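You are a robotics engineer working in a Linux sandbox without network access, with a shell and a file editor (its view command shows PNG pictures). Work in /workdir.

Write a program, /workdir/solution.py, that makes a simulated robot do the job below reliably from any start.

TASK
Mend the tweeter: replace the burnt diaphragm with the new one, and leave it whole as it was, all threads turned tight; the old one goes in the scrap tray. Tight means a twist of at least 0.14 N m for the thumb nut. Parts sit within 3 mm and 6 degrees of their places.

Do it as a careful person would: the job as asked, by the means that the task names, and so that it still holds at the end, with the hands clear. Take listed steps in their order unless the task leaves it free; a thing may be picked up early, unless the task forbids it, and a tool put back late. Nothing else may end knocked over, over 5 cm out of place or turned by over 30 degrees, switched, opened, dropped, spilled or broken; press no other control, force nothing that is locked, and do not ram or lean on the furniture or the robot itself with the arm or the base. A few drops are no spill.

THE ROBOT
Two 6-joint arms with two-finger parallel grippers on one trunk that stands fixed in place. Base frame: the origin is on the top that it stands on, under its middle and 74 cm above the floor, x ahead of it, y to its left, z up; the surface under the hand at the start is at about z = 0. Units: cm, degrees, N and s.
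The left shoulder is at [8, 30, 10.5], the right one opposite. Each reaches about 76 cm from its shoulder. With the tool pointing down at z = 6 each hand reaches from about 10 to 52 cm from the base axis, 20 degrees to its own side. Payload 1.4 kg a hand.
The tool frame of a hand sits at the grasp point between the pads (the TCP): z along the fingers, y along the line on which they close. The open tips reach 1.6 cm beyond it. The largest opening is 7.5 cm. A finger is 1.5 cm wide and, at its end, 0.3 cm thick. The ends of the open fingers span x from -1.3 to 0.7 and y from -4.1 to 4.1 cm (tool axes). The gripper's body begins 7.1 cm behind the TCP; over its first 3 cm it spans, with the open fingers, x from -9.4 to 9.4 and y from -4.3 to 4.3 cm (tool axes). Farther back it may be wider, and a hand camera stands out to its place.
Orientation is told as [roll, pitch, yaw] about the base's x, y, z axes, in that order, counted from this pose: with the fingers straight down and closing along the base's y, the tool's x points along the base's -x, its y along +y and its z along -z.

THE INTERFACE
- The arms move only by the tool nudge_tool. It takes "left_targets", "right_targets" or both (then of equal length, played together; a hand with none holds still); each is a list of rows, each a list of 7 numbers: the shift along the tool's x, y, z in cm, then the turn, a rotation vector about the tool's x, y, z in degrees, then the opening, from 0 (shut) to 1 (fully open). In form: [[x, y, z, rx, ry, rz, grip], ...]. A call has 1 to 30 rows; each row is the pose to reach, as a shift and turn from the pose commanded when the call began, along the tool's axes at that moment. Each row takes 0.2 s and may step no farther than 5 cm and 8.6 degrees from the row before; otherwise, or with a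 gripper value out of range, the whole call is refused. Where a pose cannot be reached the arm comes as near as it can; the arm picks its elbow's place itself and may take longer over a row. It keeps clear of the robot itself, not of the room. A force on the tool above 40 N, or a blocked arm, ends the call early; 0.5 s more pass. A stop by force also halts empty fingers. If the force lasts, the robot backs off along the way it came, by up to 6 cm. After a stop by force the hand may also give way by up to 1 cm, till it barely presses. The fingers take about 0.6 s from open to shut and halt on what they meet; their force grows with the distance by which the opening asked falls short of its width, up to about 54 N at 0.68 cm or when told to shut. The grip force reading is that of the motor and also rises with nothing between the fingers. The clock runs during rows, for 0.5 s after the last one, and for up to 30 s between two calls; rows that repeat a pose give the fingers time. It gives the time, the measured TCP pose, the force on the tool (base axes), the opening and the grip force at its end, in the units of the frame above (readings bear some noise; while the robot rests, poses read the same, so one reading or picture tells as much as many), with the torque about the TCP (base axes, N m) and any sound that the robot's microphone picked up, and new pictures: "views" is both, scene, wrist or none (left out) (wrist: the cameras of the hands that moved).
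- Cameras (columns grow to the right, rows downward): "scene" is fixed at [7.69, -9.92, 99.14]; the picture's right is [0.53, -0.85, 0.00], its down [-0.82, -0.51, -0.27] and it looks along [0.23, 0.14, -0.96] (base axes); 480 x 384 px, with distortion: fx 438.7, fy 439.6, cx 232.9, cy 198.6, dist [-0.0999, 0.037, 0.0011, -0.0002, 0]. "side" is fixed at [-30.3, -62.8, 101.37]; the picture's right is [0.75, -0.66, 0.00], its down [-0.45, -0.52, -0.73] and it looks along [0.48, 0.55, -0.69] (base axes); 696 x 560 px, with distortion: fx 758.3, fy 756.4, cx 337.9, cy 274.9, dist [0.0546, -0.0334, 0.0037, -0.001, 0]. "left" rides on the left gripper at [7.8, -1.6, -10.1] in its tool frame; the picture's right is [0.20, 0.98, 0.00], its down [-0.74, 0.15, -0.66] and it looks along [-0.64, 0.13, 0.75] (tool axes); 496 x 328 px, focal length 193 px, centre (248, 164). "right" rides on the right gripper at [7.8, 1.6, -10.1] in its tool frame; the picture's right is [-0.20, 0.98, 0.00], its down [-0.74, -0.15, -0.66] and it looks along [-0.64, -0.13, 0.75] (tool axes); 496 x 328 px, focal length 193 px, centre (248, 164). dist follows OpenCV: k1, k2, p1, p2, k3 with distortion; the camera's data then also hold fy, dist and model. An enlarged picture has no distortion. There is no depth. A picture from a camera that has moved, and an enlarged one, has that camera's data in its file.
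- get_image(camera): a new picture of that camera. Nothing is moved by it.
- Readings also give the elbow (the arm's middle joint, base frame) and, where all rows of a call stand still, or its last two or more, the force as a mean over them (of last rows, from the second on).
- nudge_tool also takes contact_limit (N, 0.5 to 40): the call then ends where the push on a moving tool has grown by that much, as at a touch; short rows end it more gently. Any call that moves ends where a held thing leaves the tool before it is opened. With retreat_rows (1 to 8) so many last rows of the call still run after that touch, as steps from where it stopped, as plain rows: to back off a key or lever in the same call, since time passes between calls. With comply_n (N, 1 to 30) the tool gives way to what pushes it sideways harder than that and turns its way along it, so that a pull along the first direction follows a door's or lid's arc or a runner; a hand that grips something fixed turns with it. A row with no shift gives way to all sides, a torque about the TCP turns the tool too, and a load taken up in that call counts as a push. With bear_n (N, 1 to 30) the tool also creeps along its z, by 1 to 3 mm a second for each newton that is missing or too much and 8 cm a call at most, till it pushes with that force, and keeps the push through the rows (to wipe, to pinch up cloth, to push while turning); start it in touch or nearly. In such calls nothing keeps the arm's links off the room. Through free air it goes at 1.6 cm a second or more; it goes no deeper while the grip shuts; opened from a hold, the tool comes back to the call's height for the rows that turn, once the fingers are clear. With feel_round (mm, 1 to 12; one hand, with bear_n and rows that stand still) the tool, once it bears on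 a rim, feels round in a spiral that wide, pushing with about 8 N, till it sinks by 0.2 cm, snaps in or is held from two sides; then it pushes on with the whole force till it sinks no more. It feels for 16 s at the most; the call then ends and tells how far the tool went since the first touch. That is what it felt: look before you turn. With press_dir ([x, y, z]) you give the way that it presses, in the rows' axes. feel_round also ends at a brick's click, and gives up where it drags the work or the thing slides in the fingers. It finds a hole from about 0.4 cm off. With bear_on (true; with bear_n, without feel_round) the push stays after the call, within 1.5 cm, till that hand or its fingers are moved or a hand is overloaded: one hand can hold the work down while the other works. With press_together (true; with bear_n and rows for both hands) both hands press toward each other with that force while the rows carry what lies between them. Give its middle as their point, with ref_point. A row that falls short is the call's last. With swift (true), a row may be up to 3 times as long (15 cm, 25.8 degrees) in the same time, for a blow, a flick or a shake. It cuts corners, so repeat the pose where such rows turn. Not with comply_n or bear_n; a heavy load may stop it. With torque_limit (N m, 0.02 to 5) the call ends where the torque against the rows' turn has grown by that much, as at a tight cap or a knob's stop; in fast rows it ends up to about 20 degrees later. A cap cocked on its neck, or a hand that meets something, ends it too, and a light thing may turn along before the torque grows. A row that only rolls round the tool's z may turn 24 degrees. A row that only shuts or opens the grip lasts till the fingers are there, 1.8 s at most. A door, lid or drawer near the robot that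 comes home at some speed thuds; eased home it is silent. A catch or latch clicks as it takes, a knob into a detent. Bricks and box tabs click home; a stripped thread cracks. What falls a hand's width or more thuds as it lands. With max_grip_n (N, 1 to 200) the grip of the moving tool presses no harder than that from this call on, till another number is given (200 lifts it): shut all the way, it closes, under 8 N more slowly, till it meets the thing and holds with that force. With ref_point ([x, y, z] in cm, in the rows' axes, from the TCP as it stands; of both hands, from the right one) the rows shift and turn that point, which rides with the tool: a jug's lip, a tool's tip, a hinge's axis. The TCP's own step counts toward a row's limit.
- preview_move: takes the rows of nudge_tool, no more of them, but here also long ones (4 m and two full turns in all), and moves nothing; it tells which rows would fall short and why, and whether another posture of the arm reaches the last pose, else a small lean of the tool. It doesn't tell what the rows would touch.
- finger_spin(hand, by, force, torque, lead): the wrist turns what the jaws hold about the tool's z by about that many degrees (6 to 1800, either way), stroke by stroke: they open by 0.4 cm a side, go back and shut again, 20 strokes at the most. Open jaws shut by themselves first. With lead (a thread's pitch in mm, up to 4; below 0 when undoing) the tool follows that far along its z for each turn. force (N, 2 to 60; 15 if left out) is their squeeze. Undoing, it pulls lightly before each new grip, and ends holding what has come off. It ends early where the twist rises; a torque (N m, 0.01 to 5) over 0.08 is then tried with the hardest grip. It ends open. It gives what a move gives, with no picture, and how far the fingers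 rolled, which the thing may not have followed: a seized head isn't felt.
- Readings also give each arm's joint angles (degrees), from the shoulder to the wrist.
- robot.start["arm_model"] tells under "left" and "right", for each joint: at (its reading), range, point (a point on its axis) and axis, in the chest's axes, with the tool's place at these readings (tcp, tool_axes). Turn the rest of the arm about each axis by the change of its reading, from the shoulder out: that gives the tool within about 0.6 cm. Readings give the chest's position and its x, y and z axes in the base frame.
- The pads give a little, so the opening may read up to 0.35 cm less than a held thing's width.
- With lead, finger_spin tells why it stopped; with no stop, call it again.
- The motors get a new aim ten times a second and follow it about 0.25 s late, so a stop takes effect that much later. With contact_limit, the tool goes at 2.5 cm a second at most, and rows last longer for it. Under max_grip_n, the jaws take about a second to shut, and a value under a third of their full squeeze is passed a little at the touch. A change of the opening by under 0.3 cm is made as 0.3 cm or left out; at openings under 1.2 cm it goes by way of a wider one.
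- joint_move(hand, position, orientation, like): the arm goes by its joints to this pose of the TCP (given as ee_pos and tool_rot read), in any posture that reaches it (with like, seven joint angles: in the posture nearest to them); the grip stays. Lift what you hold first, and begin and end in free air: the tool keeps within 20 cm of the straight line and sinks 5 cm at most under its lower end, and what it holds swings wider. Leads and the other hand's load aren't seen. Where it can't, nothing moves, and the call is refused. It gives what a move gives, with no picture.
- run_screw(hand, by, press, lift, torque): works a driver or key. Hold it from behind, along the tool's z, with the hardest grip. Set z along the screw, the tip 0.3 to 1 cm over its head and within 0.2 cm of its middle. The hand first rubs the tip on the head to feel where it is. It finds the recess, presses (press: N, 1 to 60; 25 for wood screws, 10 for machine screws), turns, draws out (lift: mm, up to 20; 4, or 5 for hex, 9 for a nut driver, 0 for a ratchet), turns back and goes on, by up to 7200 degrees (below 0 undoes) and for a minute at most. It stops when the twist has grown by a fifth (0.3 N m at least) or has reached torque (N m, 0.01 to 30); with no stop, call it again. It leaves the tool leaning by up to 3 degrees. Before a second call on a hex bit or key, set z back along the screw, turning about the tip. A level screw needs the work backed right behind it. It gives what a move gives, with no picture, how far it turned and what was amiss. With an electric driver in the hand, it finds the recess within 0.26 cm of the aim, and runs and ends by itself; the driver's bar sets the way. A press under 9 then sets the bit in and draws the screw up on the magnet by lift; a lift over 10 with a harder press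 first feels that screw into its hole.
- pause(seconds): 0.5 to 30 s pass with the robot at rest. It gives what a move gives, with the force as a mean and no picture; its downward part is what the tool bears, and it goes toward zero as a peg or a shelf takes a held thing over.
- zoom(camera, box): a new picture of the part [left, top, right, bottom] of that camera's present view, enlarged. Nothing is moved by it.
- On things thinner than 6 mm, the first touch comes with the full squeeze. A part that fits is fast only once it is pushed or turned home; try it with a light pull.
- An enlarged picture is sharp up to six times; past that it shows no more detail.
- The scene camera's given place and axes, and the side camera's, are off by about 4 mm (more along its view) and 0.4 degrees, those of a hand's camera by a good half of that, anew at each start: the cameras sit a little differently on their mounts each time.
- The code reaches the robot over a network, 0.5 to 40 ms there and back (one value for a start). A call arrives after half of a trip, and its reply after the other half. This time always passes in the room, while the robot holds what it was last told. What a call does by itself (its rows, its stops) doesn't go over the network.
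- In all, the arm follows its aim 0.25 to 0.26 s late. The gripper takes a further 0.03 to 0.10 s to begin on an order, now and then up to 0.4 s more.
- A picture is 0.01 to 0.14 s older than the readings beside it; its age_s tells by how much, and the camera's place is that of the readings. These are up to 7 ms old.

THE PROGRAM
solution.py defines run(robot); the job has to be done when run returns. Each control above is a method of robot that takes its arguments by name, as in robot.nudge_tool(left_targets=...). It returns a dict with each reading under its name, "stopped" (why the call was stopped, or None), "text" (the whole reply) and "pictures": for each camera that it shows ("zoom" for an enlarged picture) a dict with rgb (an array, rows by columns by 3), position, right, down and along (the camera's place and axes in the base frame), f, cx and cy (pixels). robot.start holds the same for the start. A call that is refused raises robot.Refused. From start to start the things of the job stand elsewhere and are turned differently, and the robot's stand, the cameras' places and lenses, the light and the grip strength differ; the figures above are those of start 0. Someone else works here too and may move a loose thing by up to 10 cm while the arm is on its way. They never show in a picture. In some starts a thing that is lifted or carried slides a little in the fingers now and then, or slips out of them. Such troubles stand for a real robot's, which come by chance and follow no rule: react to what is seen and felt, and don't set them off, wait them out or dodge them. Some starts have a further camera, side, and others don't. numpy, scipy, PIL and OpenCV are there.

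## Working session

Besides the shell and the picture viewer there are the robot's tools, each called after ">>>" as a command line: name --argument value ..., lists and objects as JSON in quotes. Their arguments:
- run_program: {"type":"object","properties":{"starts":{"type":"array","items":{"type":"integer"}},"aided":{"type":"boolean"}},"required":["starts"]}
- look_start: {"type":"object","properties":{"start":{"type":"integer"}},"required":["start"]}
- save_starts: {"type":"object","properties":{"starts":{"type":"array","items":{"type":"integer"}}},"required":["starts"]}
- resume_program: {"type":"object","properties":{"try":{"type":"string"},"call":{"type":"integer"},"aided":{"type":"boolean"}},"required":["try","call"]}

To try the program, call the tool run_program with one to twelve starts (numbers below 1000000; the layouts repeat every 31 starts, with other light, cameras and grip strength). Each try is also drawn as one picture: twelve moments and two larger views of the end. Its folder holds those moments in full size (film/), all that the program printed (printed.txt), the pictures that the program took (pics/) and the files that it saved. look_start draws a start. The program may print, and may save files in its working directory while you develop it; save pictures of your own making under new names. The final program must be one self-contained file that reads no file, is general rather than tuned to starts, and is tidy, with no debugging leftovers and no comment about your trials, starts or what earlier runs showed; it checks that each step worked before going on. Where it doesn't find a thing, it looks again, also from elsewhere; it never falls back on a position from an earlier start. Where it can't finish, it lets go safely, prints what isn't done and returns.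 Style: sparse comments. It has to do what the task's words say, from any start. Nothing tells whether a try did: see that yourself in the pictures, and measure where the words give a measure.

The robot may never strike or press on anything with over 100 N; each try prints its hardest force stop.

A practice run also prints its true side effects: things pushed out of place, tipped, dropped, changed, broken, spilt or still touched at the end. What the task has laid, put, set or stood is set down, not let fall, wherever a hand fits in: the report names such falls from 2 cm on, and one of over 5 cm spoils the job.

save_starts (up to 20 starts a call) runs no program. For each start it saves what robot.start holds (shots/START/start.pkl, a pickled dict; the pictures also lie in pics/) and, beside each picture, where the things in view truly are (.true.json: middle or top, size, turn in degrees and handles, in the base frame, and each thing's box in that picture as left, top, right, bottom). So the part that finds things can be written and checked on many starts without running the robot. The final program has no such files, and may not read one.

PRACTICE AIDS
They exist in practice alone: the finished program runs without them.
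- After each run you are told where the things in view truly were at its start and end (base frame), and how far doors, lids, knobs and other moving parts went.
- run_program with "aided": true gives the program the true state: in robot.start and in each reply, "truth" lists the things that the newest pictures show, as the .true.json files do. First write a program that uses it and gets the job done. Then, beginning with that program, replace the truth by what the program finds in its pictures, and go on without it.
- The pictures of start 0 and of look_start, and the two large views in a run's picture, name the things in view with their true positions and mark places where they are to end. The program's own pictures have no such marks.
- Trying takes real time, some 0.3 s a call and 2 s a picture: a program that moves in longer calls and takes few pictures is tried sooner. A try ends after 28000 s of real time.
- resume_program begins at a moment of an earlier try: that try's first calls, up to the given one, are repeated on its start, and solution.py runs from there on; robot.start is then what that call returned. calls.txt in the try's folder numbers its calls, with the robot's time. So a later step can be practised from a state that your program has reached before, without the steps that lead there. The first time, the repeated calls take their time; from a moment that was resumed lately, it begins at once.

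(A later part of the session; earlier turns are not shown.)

```bash
cd /workdir && wc -l src/* && cat final.sh
```

```text
  139 src/a_geo.py
  374 src/b_vis.py
  264 src/c_arm.py
   85 src/d_move.py
   64 src/dev.py
  113 src/e_parts.py
  320 src/f_bench.py
  380 src/g_hands.py
  267 src/h_job.py
 2006 total
#!/bin/bash
cd /workdir; cat src/a_geo.py src/b_vis.py src/c_arm.py src/d_move.py src/e_parts.py src/f_bench.py src/g_hands.py src/h_job.py | grep -v '#DEV$' > solution.py; python3 -m py_compile solution.py
python3 lint.py
```

```bash
cd /workdir && grep -n "shows_inside" -r src && grep -n "def shows_inside" -A40 src/*vis*
```

```text
src/b_vis.py:318:    def shows_inside(self, shape, T, material):
src/f_bench.py:304:        if any_attitude and view.shows_inside(part.shape, seen @ part.flip, part.material):
318:    def shows_inside(self, shape, T, material):
319-        """Whether the edges of the shape's other materials are where this pose puts them."""
320-        _, uv, N, own, outer = self.outline(np.array(shape), inv(self.pose) @ T)
321-        inner = own != material
322-        return inner.sum() > 20 and self.edges(uv, N, own, outer, 4)[1][inner].mean() > 0.64
323-
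324-    def from_above(self, z):
325-        """The picture laid on the bench's grid at this height, and the cells that it shows."""
326-        X = apply(inv(self.pose), np.dstack([GRID, np.full(GRID.shape[:2], z)]))
327-        uv = self.pixels(X)
328-        return sample(self.image, uv), self.shows(uv) & (X[..., 2] > 2)
329-
330-    def patches(self, material, z, radii, least):
331-        """Contrast and place of each ring-shaped patch that stands out in this colour from what is around it."""
332-        inner, outer, around_it = radii
333-        image, shown = self.from_above(z)
334-        shown = np.float32(shown)
335-        values = np.clip(tint(image, material), {BLUE: -0.3, BRASS: 0.1, RED: -0.03}[material], 0.45) * shown
336-        steps = np.arange(-int(around_it / CELL) - 5, int(around_it / CELL) + 6) * CELL
337-        r = np.hypot(*np.meshgrid(steps, steps))
338-        means, enough = [], True
339-        for area in np.float32([(r >= inner) & (r <= outer), (r > around_it) & (r < around_it + 1.2)]):
340-            count = cv2.filter2D(shown, -1, area, borderType=cv2.BORDER_CONSTANT)
341-            means.append(cv2.filter2D(values, -1, area, borderType=cv2.BORDER_CONSTANT) / np.maximum(count, 1))
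342-            enough = enough & (count > 0.4 * area.sum())
343-        score, found = (means[0] - means[1]) * enough, []
344-        while score.max() > least and len(found) < 10:
345-            cell = np.unravel_index(score.argmax(), score.shape)
346-            found.append((score[cell], np.r_[GRID[cell], z]))
347-            score[np.linalg.norm(GRID - GRID[cell], axis=2) < around_it + 1.2] = 0
348-        return found
349-
350-    def fill(self, corners, T, material):
351-        """The pose, moved on the bench till the box covers most of this colour; how much, and the share that has it."""
352-        colour, camera = np.maximum(self.colour_map(material), -0.3), inv(self.pose)
353-
354-        def inside(T):
355-            return colour[self.silhouette(apply(camera @ T, corners)) > self.hidden]
356-
357-        for size in (2, 1, 0.5, 0.2):
358-            steps = size * np.array([(x, y, 0, 0, 0, 8 * yaw) for x, y, yaw in product((0, -1, 1), repeat=3)])
```

```bash
cd /workdir && sed -n 225,320p src/f_bench.py && python3 pk.py 3 400 056_472:55,56,90
```

```text
        """Look for a loose part, and tell it from other things by a close picture."""
        alike = [other for other in self.parts if other.pose is not None and other.material == part.material]
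        hidden = [(other.shape, other.pose) for other in alike]
        hidden += [(TRAY_WALLS + drum(6, 0, 1, BRASS), self.tray)] * (part in self.nuts)

        def is_other(point):
            return any(length(point - apply(other.pose, other.pivot)) < 1.4 * part.radius for other in alike)

        for k, point in enumerate(self.whereabouts(part, hidden)):
            ways = product((1.0, -np.inf), self.nearest(point), [*np.roll([0, 55, -55], k + part.misses), 90, -90])
            if is_other(point) or not any(self.face(arm, point, aside, free) for free, arm, aside in ways):
                continue
            view = self.active.look(around(point, part.radius + 2.5))
            for shape, T in hidden:
                view.hide_shape(shape, T, 0.15)
            T, share = view.search(part.shape, part.attitudes(point), part.material, part.pivot)
            log('R find', part.name, share, apply(T, part.pivot), tilt_of(T), snap(view, 'find', part.name, point))  #DEV
            if share > (0.62 if k + part.misses < 3 else 0.55) and not is_other(apply(T, part.pivot)):
                part.pose = self.examine(self.active, part, T, 0.5, any_attitude=part in (self.cover, self.new))
            if part.pose is not None:
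                break
        else:
            part.misses += 1
            raise Trouble(f'the {part.name} is nowhere to be seen')
        off = inv(self.home(part)) @ part.pose
        if part in self.nuts and length(off[:2, 3]) < 0.5 and abs(off[2, 3]) < 1.2 and tilt_of(off) < 20:
            part.pose, part.mounted = raised(self.home(part), np.clip(off[2, 3], 0, THREAD)), True
        elif length(part.pose[:2, 3] - self.tray[:2, 3]) < 10:
            self.see_tray(self.active, [self.tray])

    def sight(self, arm, wide=False):
        """Correct the arm's pose by a picture of the tweeter."""
        shape, middle = self.shape(), (0, 0, 8)
        view = arm.look(around(apply(self.tweeter, middle), 8.5 if wide else 6.3, 2))
        for part in self.parts:
            if self.on_tweeter(part) and not part.mounted:
                view.hide_shape(part.shape, part.pose)
        T = inv(view.pose) @ self.tweeter
        if wide:
            T = view.slide(shape, T, BLUE, 3.5, middle) if self.cover.mounted else T
            T, share = view.fit(shape, T, [2, 2, 2, 6, 6, 6], (30, 24, 20, 16, 12, 9, 7, 4, 3), middle)
        else:
            spread = np.array([0.3, 0.3, 0.3, 1, 1, 1]) / (3 if arm.load else 1)
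            T, share = view.fit(shape, T, spread, (12, 8, 5, 3), middle)
        true = self.tweeter @ inv(T) @ inv(arm.mount)
        log('R sight', arm.side, share, between(arm.pose, true), snap(view, 'tw', T, shape))  #DEV
        if share > 0.55:
            arm.learn(true)
        return share > 0.55

    def register(self, arm):
        if not self.sight(arm):
            self.located = False
            for arm in self.arms:
                arm.sightings = []
            raise Trouble('the tweeter is not where it was')

    def calibrate(self, arm):
        for aside in (0, 40, -40):
            if (self.face(arm, apply(self.tweeter, [0, 0, 9]), aside) and arm.find_fingertips()
                    and self.sight(arm, wide=True) and self.sight(arm)):
                return self.map_board(arm)
        arm.sightings, self.located = [], False
        raise Trouble(f'the {arm.side} hand does not see the tweeter')

    def examine(self, arm, part, T, reach=1.0, any_attitude=False):
        """The pose of a part that stands near T, or None."""
        middle, eye = apply(T, part.pivot), arm.eye[:3, 3]
        view = arm.look(around(middle, part.radius + reach))
        in_front = [row for row in self.obstacles(part)[len(self.fixtures):]
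                    if middle[2] - 0.1 < row[4] < STUD_Z + 1
                    and length(row[[0, 1, 4]] - eye) < length(middle - eye) - 0.5]
        view.hide_shape(in_front, pose())
        guesses = [levelled(T, part.pivot), T] if any_attitude else [T]
        seen, share = likeliest(view.match(part.shape, guesses, part.material, far, [0.5, 0.5, 0.5, 4, 4, 5], part.pivot)
                                for far in (reach, 0))
        log('R exam', part.name, share, between(T @ pose(part.pivot), seen @ pose(part.pivot)), snap(view, 'ex', part.name, T))  #DEV
        if share < 0.55:
            return None
        if any_attitude and view.shows_inside(part.shape, seen @ part.flip, part.material):
            seen = seen @ part.flip
            log('R flipped', tilt_of(seen))  #DEV
        return levelled(seen, part.pivot) if tilt_of(seen) < (9 if part in self.nuts else 3) else seen

    def in_hand(self, arm):
        """Correct the held part's place in the hand."""
        part = arm.load
        for reach, spread in ((0, [0.15, 0.15, 0.15, 3, 3, 3]), (0.8, [0.5, 0.5, 0.5, 12, 12, 12])):
            T = arm.pose @ part.held
            view = arm.look(around(apply(T, part.pivot), part.radius + 0.2 + reach, 0.7), at_load=True)
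            seen, share = view.match(part.shape, [T], part.material, reach, spread, part.pivot, 0.25 + reach / 4)
            log('R inhand', part.name, share, between(T @ pose(part.pivot), seen @ pose(part.pivot)), snap(view, 'held', part.name, arm.mount, part.held))  #DEV
            if share > 0.6:
                part.held = inv(arm.pose) @ seen
                return True
        return False
```

```bash
cd /workdir && cat t.py; python3 -c "
import pickle
r=pickle.load(open('v/flip.pkl','rb'))
r=sorted(r,key=lambda x:-x[1])
for x in r[:40]: print(x[0],round(x[1],2),x[2],round(float(x[3]),0))
"
```

```text
exec(open('cpl.py').read())
import re
rows=[]
for f in sorted(glob.glob('runs/0[2-5]*/log.txt')):
    L=[l for l in open(f) if ' R ' in l]
    for i,l in enumerate(L[:-2]):
        m=re.search(r'R find (new diaphragm|back cover)',l)
        if m and 'R exam' in L[i+1]:
            fn=f[:-7]+L[i+1].split()[-1]+'.pkl'
            if not os.path.exists(fn): continue
            v,(name,T)=load(fn); part=diaphragm('x') if 'new' in name else back_cover()
            seen,share=likeliest(v.match(part.shape,[levelled(T,part.pivot),T],part.material,far,[.5,.5,.5,4,4,5],part.pivot) for far in (.5,0))
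            if share<.55: continue
            _,uv,N,own,outer=v.outline(np.array(part.shape),inv(v.pose)@seen@part.flip); inner=own!=part.material
            val=v.edges(uv,N,own,outer,4)[1][inner].mean() if inner.sum()>20 else 0
            rows.append((name[:3],round(float(val),2),fn[5:-4].replace('_start','_'),round(float(tilt_of(seen))),seen))
pickle.dump(rows,open('v/flip.pkl','wb'))
for k in ('new','bac'):
    r=sorted([x for x in rows if x[0]==k],key=lambda x:-x[1]); print(k,len(r),[x[1:4] for x in r[:22]],np.percentile([x[1] for x in r],[25,50,75]))
new 1.0 023_153/s119_ex 1.0
new 1.0 023_153/s129_ex 0.0
new 1.0 023_153/s269_ex 1.0
bac 1.0 027_160/s094_ex 0.0
bac 1.0 027_160/s104_ex 0.0
bac 1.0 027_160/s109_ex 0.0
bac 1.0 027_160/s119_ex 0.0
bac 1.0 027_160/s124_ex 0.0
bac 1.0 027_160/s134_ex 0.0
bac 1.0 027_160/s139_ex 0.0
new 1.0 029_153/s119_ex 0.0
new 1.0 030_153/s119_ex 1.0
new 1.0 030_153/s131_ex 1.0
new 1.0 030_153/s143_ex 1.0
new 1.0 031_153/s131_ex 1.0
new 1.0 031_153/s143_ex 1.0
bac 1.0 032_160/s094_ex 0.0
new 1.0 037_240/s074_ex 0.0
new 1.0 037_240/s076_ex 0.0
new 1.0 037_240/s078_ex 0.0
new 1.0 037_240/s080_ex 0.0
new 1.0 037_240/s082_ex 0.0
new 1.0 037_240/s084_ex 0.0
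new 1.0 037_240/s086_ex 0.0
new 1.0 037_240/s088_ex 0.0
new 1.0 037_240/s090_ex 0.0
new 1.0 037_240/s092_ex 0.0
new 1.0 037_240/s094_ex 0.0
bac 1.0 037_243/s051_ex 0.0
new 1.0 038_240/s074_ex 0.0
new 1.0 039_153/s131_ex 1.0
new 1.0 039_153/s139_ex 0.0
new 1.0 040_153/s131_ex 1.0
new 1.0 041_153/s131_ex 1.0
new 1.0 041_153/s142_ex 0.0
new 1.0 042_153/s131_ex 1.0
new 1.0 056_472/s090_ex 7.0
new 1.0 056_472/s100_ex 1.0
new 1.0 056_472/s113_ex 16.0
bac 0.95 027_160/s144_ex 1.0
```

View /workdir/v/a.jpg

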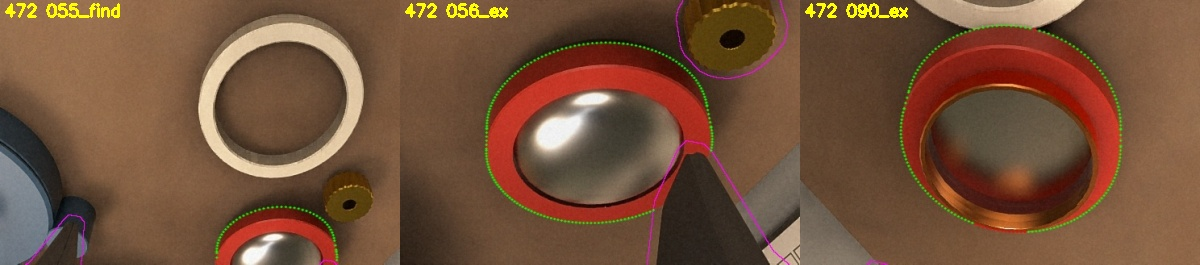

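```bash
cd /workdir && grep -n " R " runs/056_start472/log.txt | grep -n -i -E "new diaph|flip|trouble|tip" | cut -c1-190 | head -50
```

```text
18:35:[29 38s] R find new diaphragm 1.00 [38.76 14.03  2.51] 0.45 s017_find
19:36:[30 38s] R exam new diaphragm 1.00 [-0.02  0.01  0.03  0.15  0.21  0.  ] s018_ex
118:310:[229 434s] R FAKE new diaphragm [ -5.47   4.04 -27.97]
119:311:[229 434s] R plan new diaphragm left 10 0.00
120:317:[233 450s] R exam new diaphragm 0.21 [ 2.15 -3.24 -0.17 -0.25  2.01 -0.03] s054_ex
121:318:[233 450s] R TROUBLE the new diaphragm is not where it was
123:324:[237 455s] R find new diaphragm 0.80 [38.94 13.8   2.1 ] 2.83 s055_find
124:325:[238 455s] R exam new diaphragm 1.00 [-0.18  0.28  0.46 -1.7  -1.2  -0.01] s056_ex
125:326:[238 455s] R flipped 179.23
127:329:[239 458s] R plan new diaphragm left 40 -52.50
128:333:[242 463s] R exam new diaphragm 0.60 [ 0.08  0.07 -0.09 -0.05  0.15  0.03] s057_ex
129:335:[244 464s] R exam new diaphragm 0.60 [ 0.   -0.05 -0.01 -0.18 -0.37 -0.  ] s058_ex
130:339:[248 467s] R exam new diaphragm 0.52 [-0.06 -0.17  0.06 -0.05 -0.01 -0.  ] s059_ex
131:340:[248 467s] R took new diaphragm [-0.06 -0.08  0.05 -0.34 -0.13  0.23]
132:343:[251 470s] R inhand new diaphragm 0.51 [-0.01 -0.13  0.03 -0.79 -0.24  0.  ] s060_held
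133:344:[252 470s] R inhand new diaphragm 0.46 [-0.04 -0.06 -0.04  0.27  0.33  0.01] s061_held
134:345:[252 470s] R tip left 20 [3.86 6.56 9.74] [3.26 5.52 5.7 ]
136:356:[265 488s] R inhand new diaphragm 0.38 [ 0.08 -0.05  0.07 -8.44  3.33  2.38] s066_held
137:357:[266 488s] R inhand new diaphragm 0.43 [-0.08 -0.45  0.21 -6.45  0.26  5.36] s067_held
138:358:[267 488s] R inhand new diaphragm 0.21 [ 0.03 -0.04 -0.09  1.5  -1.87  0.49] s068_held
139:359:[268 488s] R inhand new diaphragm 0.32 [-0.39 -0.85 -0.15 -4.91  0.12 -1.87] s069_held
140:360:[269 488s] R inhand new diaphragm 0.53 [ 0.12  0.27  0.28 11.37 -2.15 -0.01] s070_held
141:361:[270 488s] R inhand new diaphragm 0.42 [ 0.54  1.24 -0.09 10.05 -3.57  3.96] s071_held
142:362:[271 488s] R inhand new diaphragm 0.15 [ 0.11  0.22 -0.06 -3.19  3.71  1.08] s072_held
143:363:[272 488s] R inhand new diaphragm 0.33 [ 0.95  1.57  0.05 18.12 -0.43  2.29] s073_held
144:364:[273 488s] R inhand new diaphragm 0.16 [ 0.04  0.12 -0.    1.55 -1.49 -0.88] s074_held
145:365:[274 488s] R inhand new diaphragm 0.15 [-0.09 -0.6   0.   -1.03 -6.48  1.76] s075_held
146:366:[275 488s] R inhand new diaphragm 0.21 [ 0.1  -0.08  0.14 -4.18  2.38  0.08] s076_held
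147:367:[276 488s] R inhand new diaphragm 0.48 [-0.07 -0.44  0.21 -6.36  0.26  5.31] s077_held
148:368:[276 488s] R spot new diaphragm [-2.67 21.9   3.8 ] 70.00 5.92 4
150:372:[278 494s] R spot new diaphragm [-6.42 26.9   3.8 ] 70.00 6.72 0
152:376:[280 496s] R spot new diaphragm [-10.17  25.65   3.8 ] 70.00 6.45 0
154:380:[282 498s] R spot new diaphragm [-10.17  24.4    3.8 ] 70.00 6.37 0
156:384:[284 499s] R spot new diaphragm [-11.42  23.15   3.8 ] 70.00 6.02 0
158:388:[286 501s] R TROUBLE no bare place is seen for the new diaphragm
160:392:[288 504s] R spot new diaphragm [-0.17 29.4   3.8 ] 70.00 6.85 1
162:396:[290 507s] R spot new diaphragm [ 3.58 28.15  3.8 ] 70.00 6.74 0
164:400:[292 508s] R spot new diaphragm [ 4.83 26.9   3.8 ] 70.00 6.74 0
166:404:[294 510s] R spot new diaphragm [ 6.08 25.65  3.8 ] 70.00 6.66 0
168:408:[297 511s] R inhand new diaphragm 0.34 [ 0.04  0.13  0.21  2.57  1.28 -1.25] s087_held
169:409:[298 511s] R inhand new diaphragm 0.70 [-0.04 -0.24 -0.19 10.73  0.2   0.94] s088_held
170:413:[301 516s] R down new diaphragm [ 0.01 -0.   -0.2   0.    0.09 -0.29]
171:415:[302 518s] R down new diaphragm [-0.02  0.05 -0.21  0.2   0.12 -0.39]
173:422:[307 527s] R find new diaphragm 0.93 [37.89 25.95  2.44] 6.24 s089_find
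174:423:[308 527s] R exam new diaphragm 0.91 [-0.   -0.01  0.01 -0.17  0.26  0.  ] s090_ex
175:424:[308 527s] R flipped 173.47
177:427:[309 529s] R plan new diaphragm left 40 -7.50
178:431:[312 535s] R exam new diaphragm 0.94 [ 0.02 -0.05  0.02  0.22  0.45 -0.06] s091_ex
179:433:[314 537s] R exam new diaphragm 0.96 [ 0.02 -0.07 -0.03 -0.09 -0.55  0.02] s092_ex
180:438:[319 540s] R exam new diaphragm 0.91 [ 0.06  0.16 -0.01  0.17 -0.48  0.04] s093_ex
```

```bash
cd /workdir && python3 -c "
import pickle,numpy as np
r=pickle.load(open('v/flip.pkl','rb'))
for k in ('new','bac'):
    s=sorted([x for x in r if x[0]==k],key=lambda x:-x[1])
    print(k,len(s),[(x[1],x[2]) for x in s if 0.35<x[1]<1.0])
"; cat src/e_parts.py
```

```text
new 183 [(0.64, '056_472/s056_ex'), (0.53, '037_244/s079_ex'), (0.49, '056_481/s057_ex'), (0.48, '055_443/s057_ex'), (0.46, '037_261/s066_ex'), (0.42, '021_61/s086_ex'), (0.39, '056_478/s066_ex')]
bac 93 [(0.95, '027_160/s144_ex'), (0.91, '027_160/s099_ex'), (0.91, '027_160/s114_ex'), (0.91, '027_160/s129_ex'), (0.85, '022_104/s119_ex'), (0.85, '022_104/s124_ex'), (0.84, '022_104/s139_ex'), (0.84, '022_104/s144_ex'), (0.84, '033_169/s094_ex'), (0.83, '022_104/s104_ex'), (0.83, '022_104/s109_ex'), (0.83, '022_104/s114_ex'), (0.83, '022_104/s129_ex'), (0.83, '022_104/s134_ex'), (0.83, '027_169/s094_ex'), (0.82, '027_169/s119_ex'), (0.82, '027_169/s144_ex'), (0.81, '027_169/s109_ex'), (0.81, '027_169/s134_ex'), (0.8, '027_169/s099_ex'), (0.8, '027_169/s104_ex'), (0.8, '027_169/s114_ex'), (0.8, '027_169/s124_ex'), (0.8, '027_169/s129_ex'), (0.8, '027_169/s139_ex'), (0.49, '027_184/s141_ex')]


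# ---------------------------------------------------------------- parts

PITCH, THREAD = 0.08, 0.5
LEANS, LOW_LEANS = (-4, 0, 2, 4, 7, 10, 15, 20, 25, 30, 36), range(-30, 41, 10)
PADS = np.array([0, 0, TIP - 0.45])


def toppled(T):
    return tilt_of(T) > 45


def upturned(T):
    return tilt_of(T) > 135


def righted(held):
    """The most upright attitude that a hand near the board can give to what it holds."""
    best = min((pose(R=downward(0, lean)) @ held for lean in LOW_LEANS), key=tilt_of)
    return pose(R=best[:3, :3]) if tilt_of(best) > 10 else pose()


class Part:
    """A loose part. Its frame lies in the face on which it sits on the tweeter.

    width, spread, force: of the fingers on it, around it, and their squeeze.
    tips, grip: heights of the fingertips and of the grasp; depth: how far it slides into its seat.
    patch: radii of its colour and of what is around it; tilts, spins: how it may lie after a fall.
    least_lean, ears: the hand's least lean on it, and the frames in which it is taken, when it lies upside down.
    """

    def __init__(self, name, shape, material, seat, width, spread, force, tips, grip, depth,
                 patch, tilts, least_lean, spins=(0,), ears=()):
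        self.name, self.shape, self.material, self.seat = name, shape, material, pose(seat)
        self.width, self.spread, self.force = width, spread, force
        self.tips, self.grip, self.depth = tips, grip, depth
        self.patch, self.tilts, self.spins = patch, tilts, spins
        self.least_lean, self.ears = least_lean, ears
        self.flip = pose((0, 0, shape[0][3] + shape[0][4]), turn([180, 0, 0]))
        self.points = shape_points(shape)
        self.radius = np.hypot(*self.points[:, :2].T).max()
        self.pivot = (0, 0, self.points[:, 2].max() * 0.6)
        self.pose, self.held, self.last = self.seat, None, None
        self.mounted, self.tightened, self.misses = True, 0, 0

    def lose(self, last):
        self.pose, self.held, self.last = None, None, last
        self.mounted, self.tightened = False, 0

    def standing(self, T, z):
        """T, raised or lowered till the part's lowest point is at this height."""
        return raised(T, z - apply(T, self.points)[:, 2].min())

    def attitudes(self, point):
        """The poses that the part may have with its middle at this point."""
        heading = 0 if self.last is None else heading_of(self.last)
        tilts = [(0, 0)] + [(tilt, way) for tilt in self.tilts for way in range(0, 360 if tilt < 180 else 1, 45)]
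        turns = [turn(turn([0, 0, way]) @ [tilt, 0, 0]) for tilt, way in tilts]
        return [pose(point, R @ turn([0, 0, heading + spin])) @ inv(pose(self.pivot))
                for R, spin in product(turns, self.spins)]

    def leans(self):
        """Leans of the hand with which it may be taken where it lies."""
        if not toppled(self.pose):
            return LEANS
        return [lean for lean in LOW_LEANS if lean >= self.least_lean or not upturned(self.pose)]

    def poised(self, T, yaw):
        """T, turned so that the hand that holds the part there has this yaw."""
        return moved(T, [0, 0, 0, 0, 0, yaw - yaw_of(T @ inv(self.held))])

    def grasp(self, T, yaw, lean):
        """Tool pose that holds the part standing at T."""
        if self.held is not None:
            return self.poised(T, yaw) @ inv(self.held)
        if self.ears and upturned(T):
            T = min((T @ ear for ear in self.ears), key=lambda E: abs(wrap(heading_of(E) - yaw)))
            yaw = heading_of(T)
        if toppled(T):
            R, middle = downward(yaw, lean), apply(T, [0, 0, self.grip])
            middle[2] = max(middle[2], apply(T, self.points)[:, 2].min() + 0.95)
            return pose(middle - R @ PADS, R)
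        cos, sin = np.cos(np.radians(lean)), np.sin(np.radians(abs(lean)))
        R = T[:3, :3] @ downward(yaw - heading_of(T), lean)
        inside = [-0.05, 0, TIP - (self.grip - self.tips - 0.6 * sin) / cos]
        return pose(apply(T, [0, 0, self.grip]) - R @ inside, R)

    def rolling(self, lean):
        """Tool poses that roll the held part over its edge till it falls upright at the origin."""
        T, track = self.standing(pose(R=downward(0, lean)) @ self.held, BOARD_Z), []
        for step in range(int(tilt_of(T) / 5)):
            track.append(pose(apply(T @ inv(self.held), PADS), downward(0, lean - step)) @ pose(-PADS))
            foot = min(apply(T, self.points), key=lambda point: point[2])
            T = pose(foot, turn([0, -5, 0])) @ pose(-foot) @ T
        return [moved(G, -T[:3, 3] * [1, 1, 0]) for G in track[:-7]]


def thumb_nut(k):
    return Part(f'thumb nut {k + 1}', NUT, BRASS, STUDS[k] + [0, 0, BOSS_Z], width=1.8, spread=3.2, force=30,
                tips=0.36, grip=0.95, depth=0.6, patch=(0, 0.8, 1.3), tilts=(58, 90, 180), least_lean=-10)


def diaphragm(name):
    return Part(name, DIAPHRAGM, RED, (0, 0, PLATE_Z), width=5.6, spread=6.9, force=20,
                tips=0.15, grip=0.6, depth=0.6, patch=(2, 3, 3.3), tilts=(22, 55), least_lean=20)


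def back_cover():
    ears = [pose(R=turn([0, 0, angle])) @ pose((4.85, 0, 3.6), turn([180, 0, 0])) for angle in (0, 120, 240)]
    return Part('back cover', COVER, BLUE, (0, 0, PLATE_Z), width=3.0, spread=4.8, force=45,
                tips=2.5, grip=3.15, depth=3.3, patch=(0, 3.6, 4.8), tilts=(22, 75), least_lean=-30,
                spins=(0, 40, -40), ears=ears)
```

```bash
cd /workdir && sed -i 's/\[inner\]\.mean() > 0\.64/[inner].mean() > 0.73/' src/b_vis.py && grep -n "0.73" src/b_vis.py && ./final.sh; wc solution.py; cat lint.py | head -40
```

```text
322:        return inner.sum() > 20 and self.edges(uv, N, own, outer, 4)[1][inner].mean() > 0.73
1904 lines
long 1260 121
unused top []
unused methods []
unused attrs set()
descend unused {None} undefined set()
take unused {None} undefined set()
 1903 10913 89265 solution.py
import ast,re,builtins
s=open('solution.py').read(); t=ast.parse(s); L=s.split('\n')
print(len(L),'lines')
for i,l in enumerate(L):
    if len(l)>120 or l!=l.rstrip(): print('long',i+1,len(l))
names=[n.id for n in ast.walk(t) if isinstance(n,ast.Name) and isinstance(n.ctx,ast.Load)]+[n.attr for n in ast.walk(t) if isinstance(n,ast.Attribute) and isinstance(n.ctx,ast.Load)]
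top=set()
for n in t.body:
    if isinstance(n,(ast.FunctionDef,ast.ClassDef)): top.add(n.name)
    if isinstance(n,ast.Assign): top|={x.id for tt in n.targets for x in ast.walk(tt) if isinstance(x,ast.Name)}
    if isinstance(n,(ast.Import,ast.ImportFrom)): top|={a.asname or a.name for a in n.names}
print('unused top',[x for x in top if x not in names and x!='run'])
print('unused methods',[n.name for n in ast.walk(t) if isinstance(n,ast.FunctionDef) and n.name not in names and n.name not in('run','__init__')])
print('unused attrs',{n.attr for n in ast.walk(t) if isinstance(n,ast.Attribute) and isinstance(n.ctx,ast.Store) and n.attr not in names})
def fns(n):
    for c in ast.iter_child_nodes(n):
        if isinstance(c,ast.FunctionDef): yield c
        elif isinstance(c,ast.ClassDef): yield from fns(c)
for f in fns(t):
    st={n.id for n in ast.walk(f) if isinstance(n,ast.Name) and isinstance(n.ctx,ast.Store)}|{a.arg for n in ast.walk(f) if isinstance(n,ast.arguments) for a in n.args+[x for x in (n.vararg,n.kwarg) if x]}|{n.name for n in ast.walk(f) if isinstance(n,(ast.FunctionDef,ast.ExceptHandler)) and n is not f}
    ld={n.id for n in ast.walk(f) if isinstance(n,ast.Name) and isinstance(n.ctx,ast.Load)}
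    u=st-ld-{'_','self'}; m=ld-st-top-set(dir(builtins))
    if u or m: print(f.name,'unused',u,'undefined',m)
```

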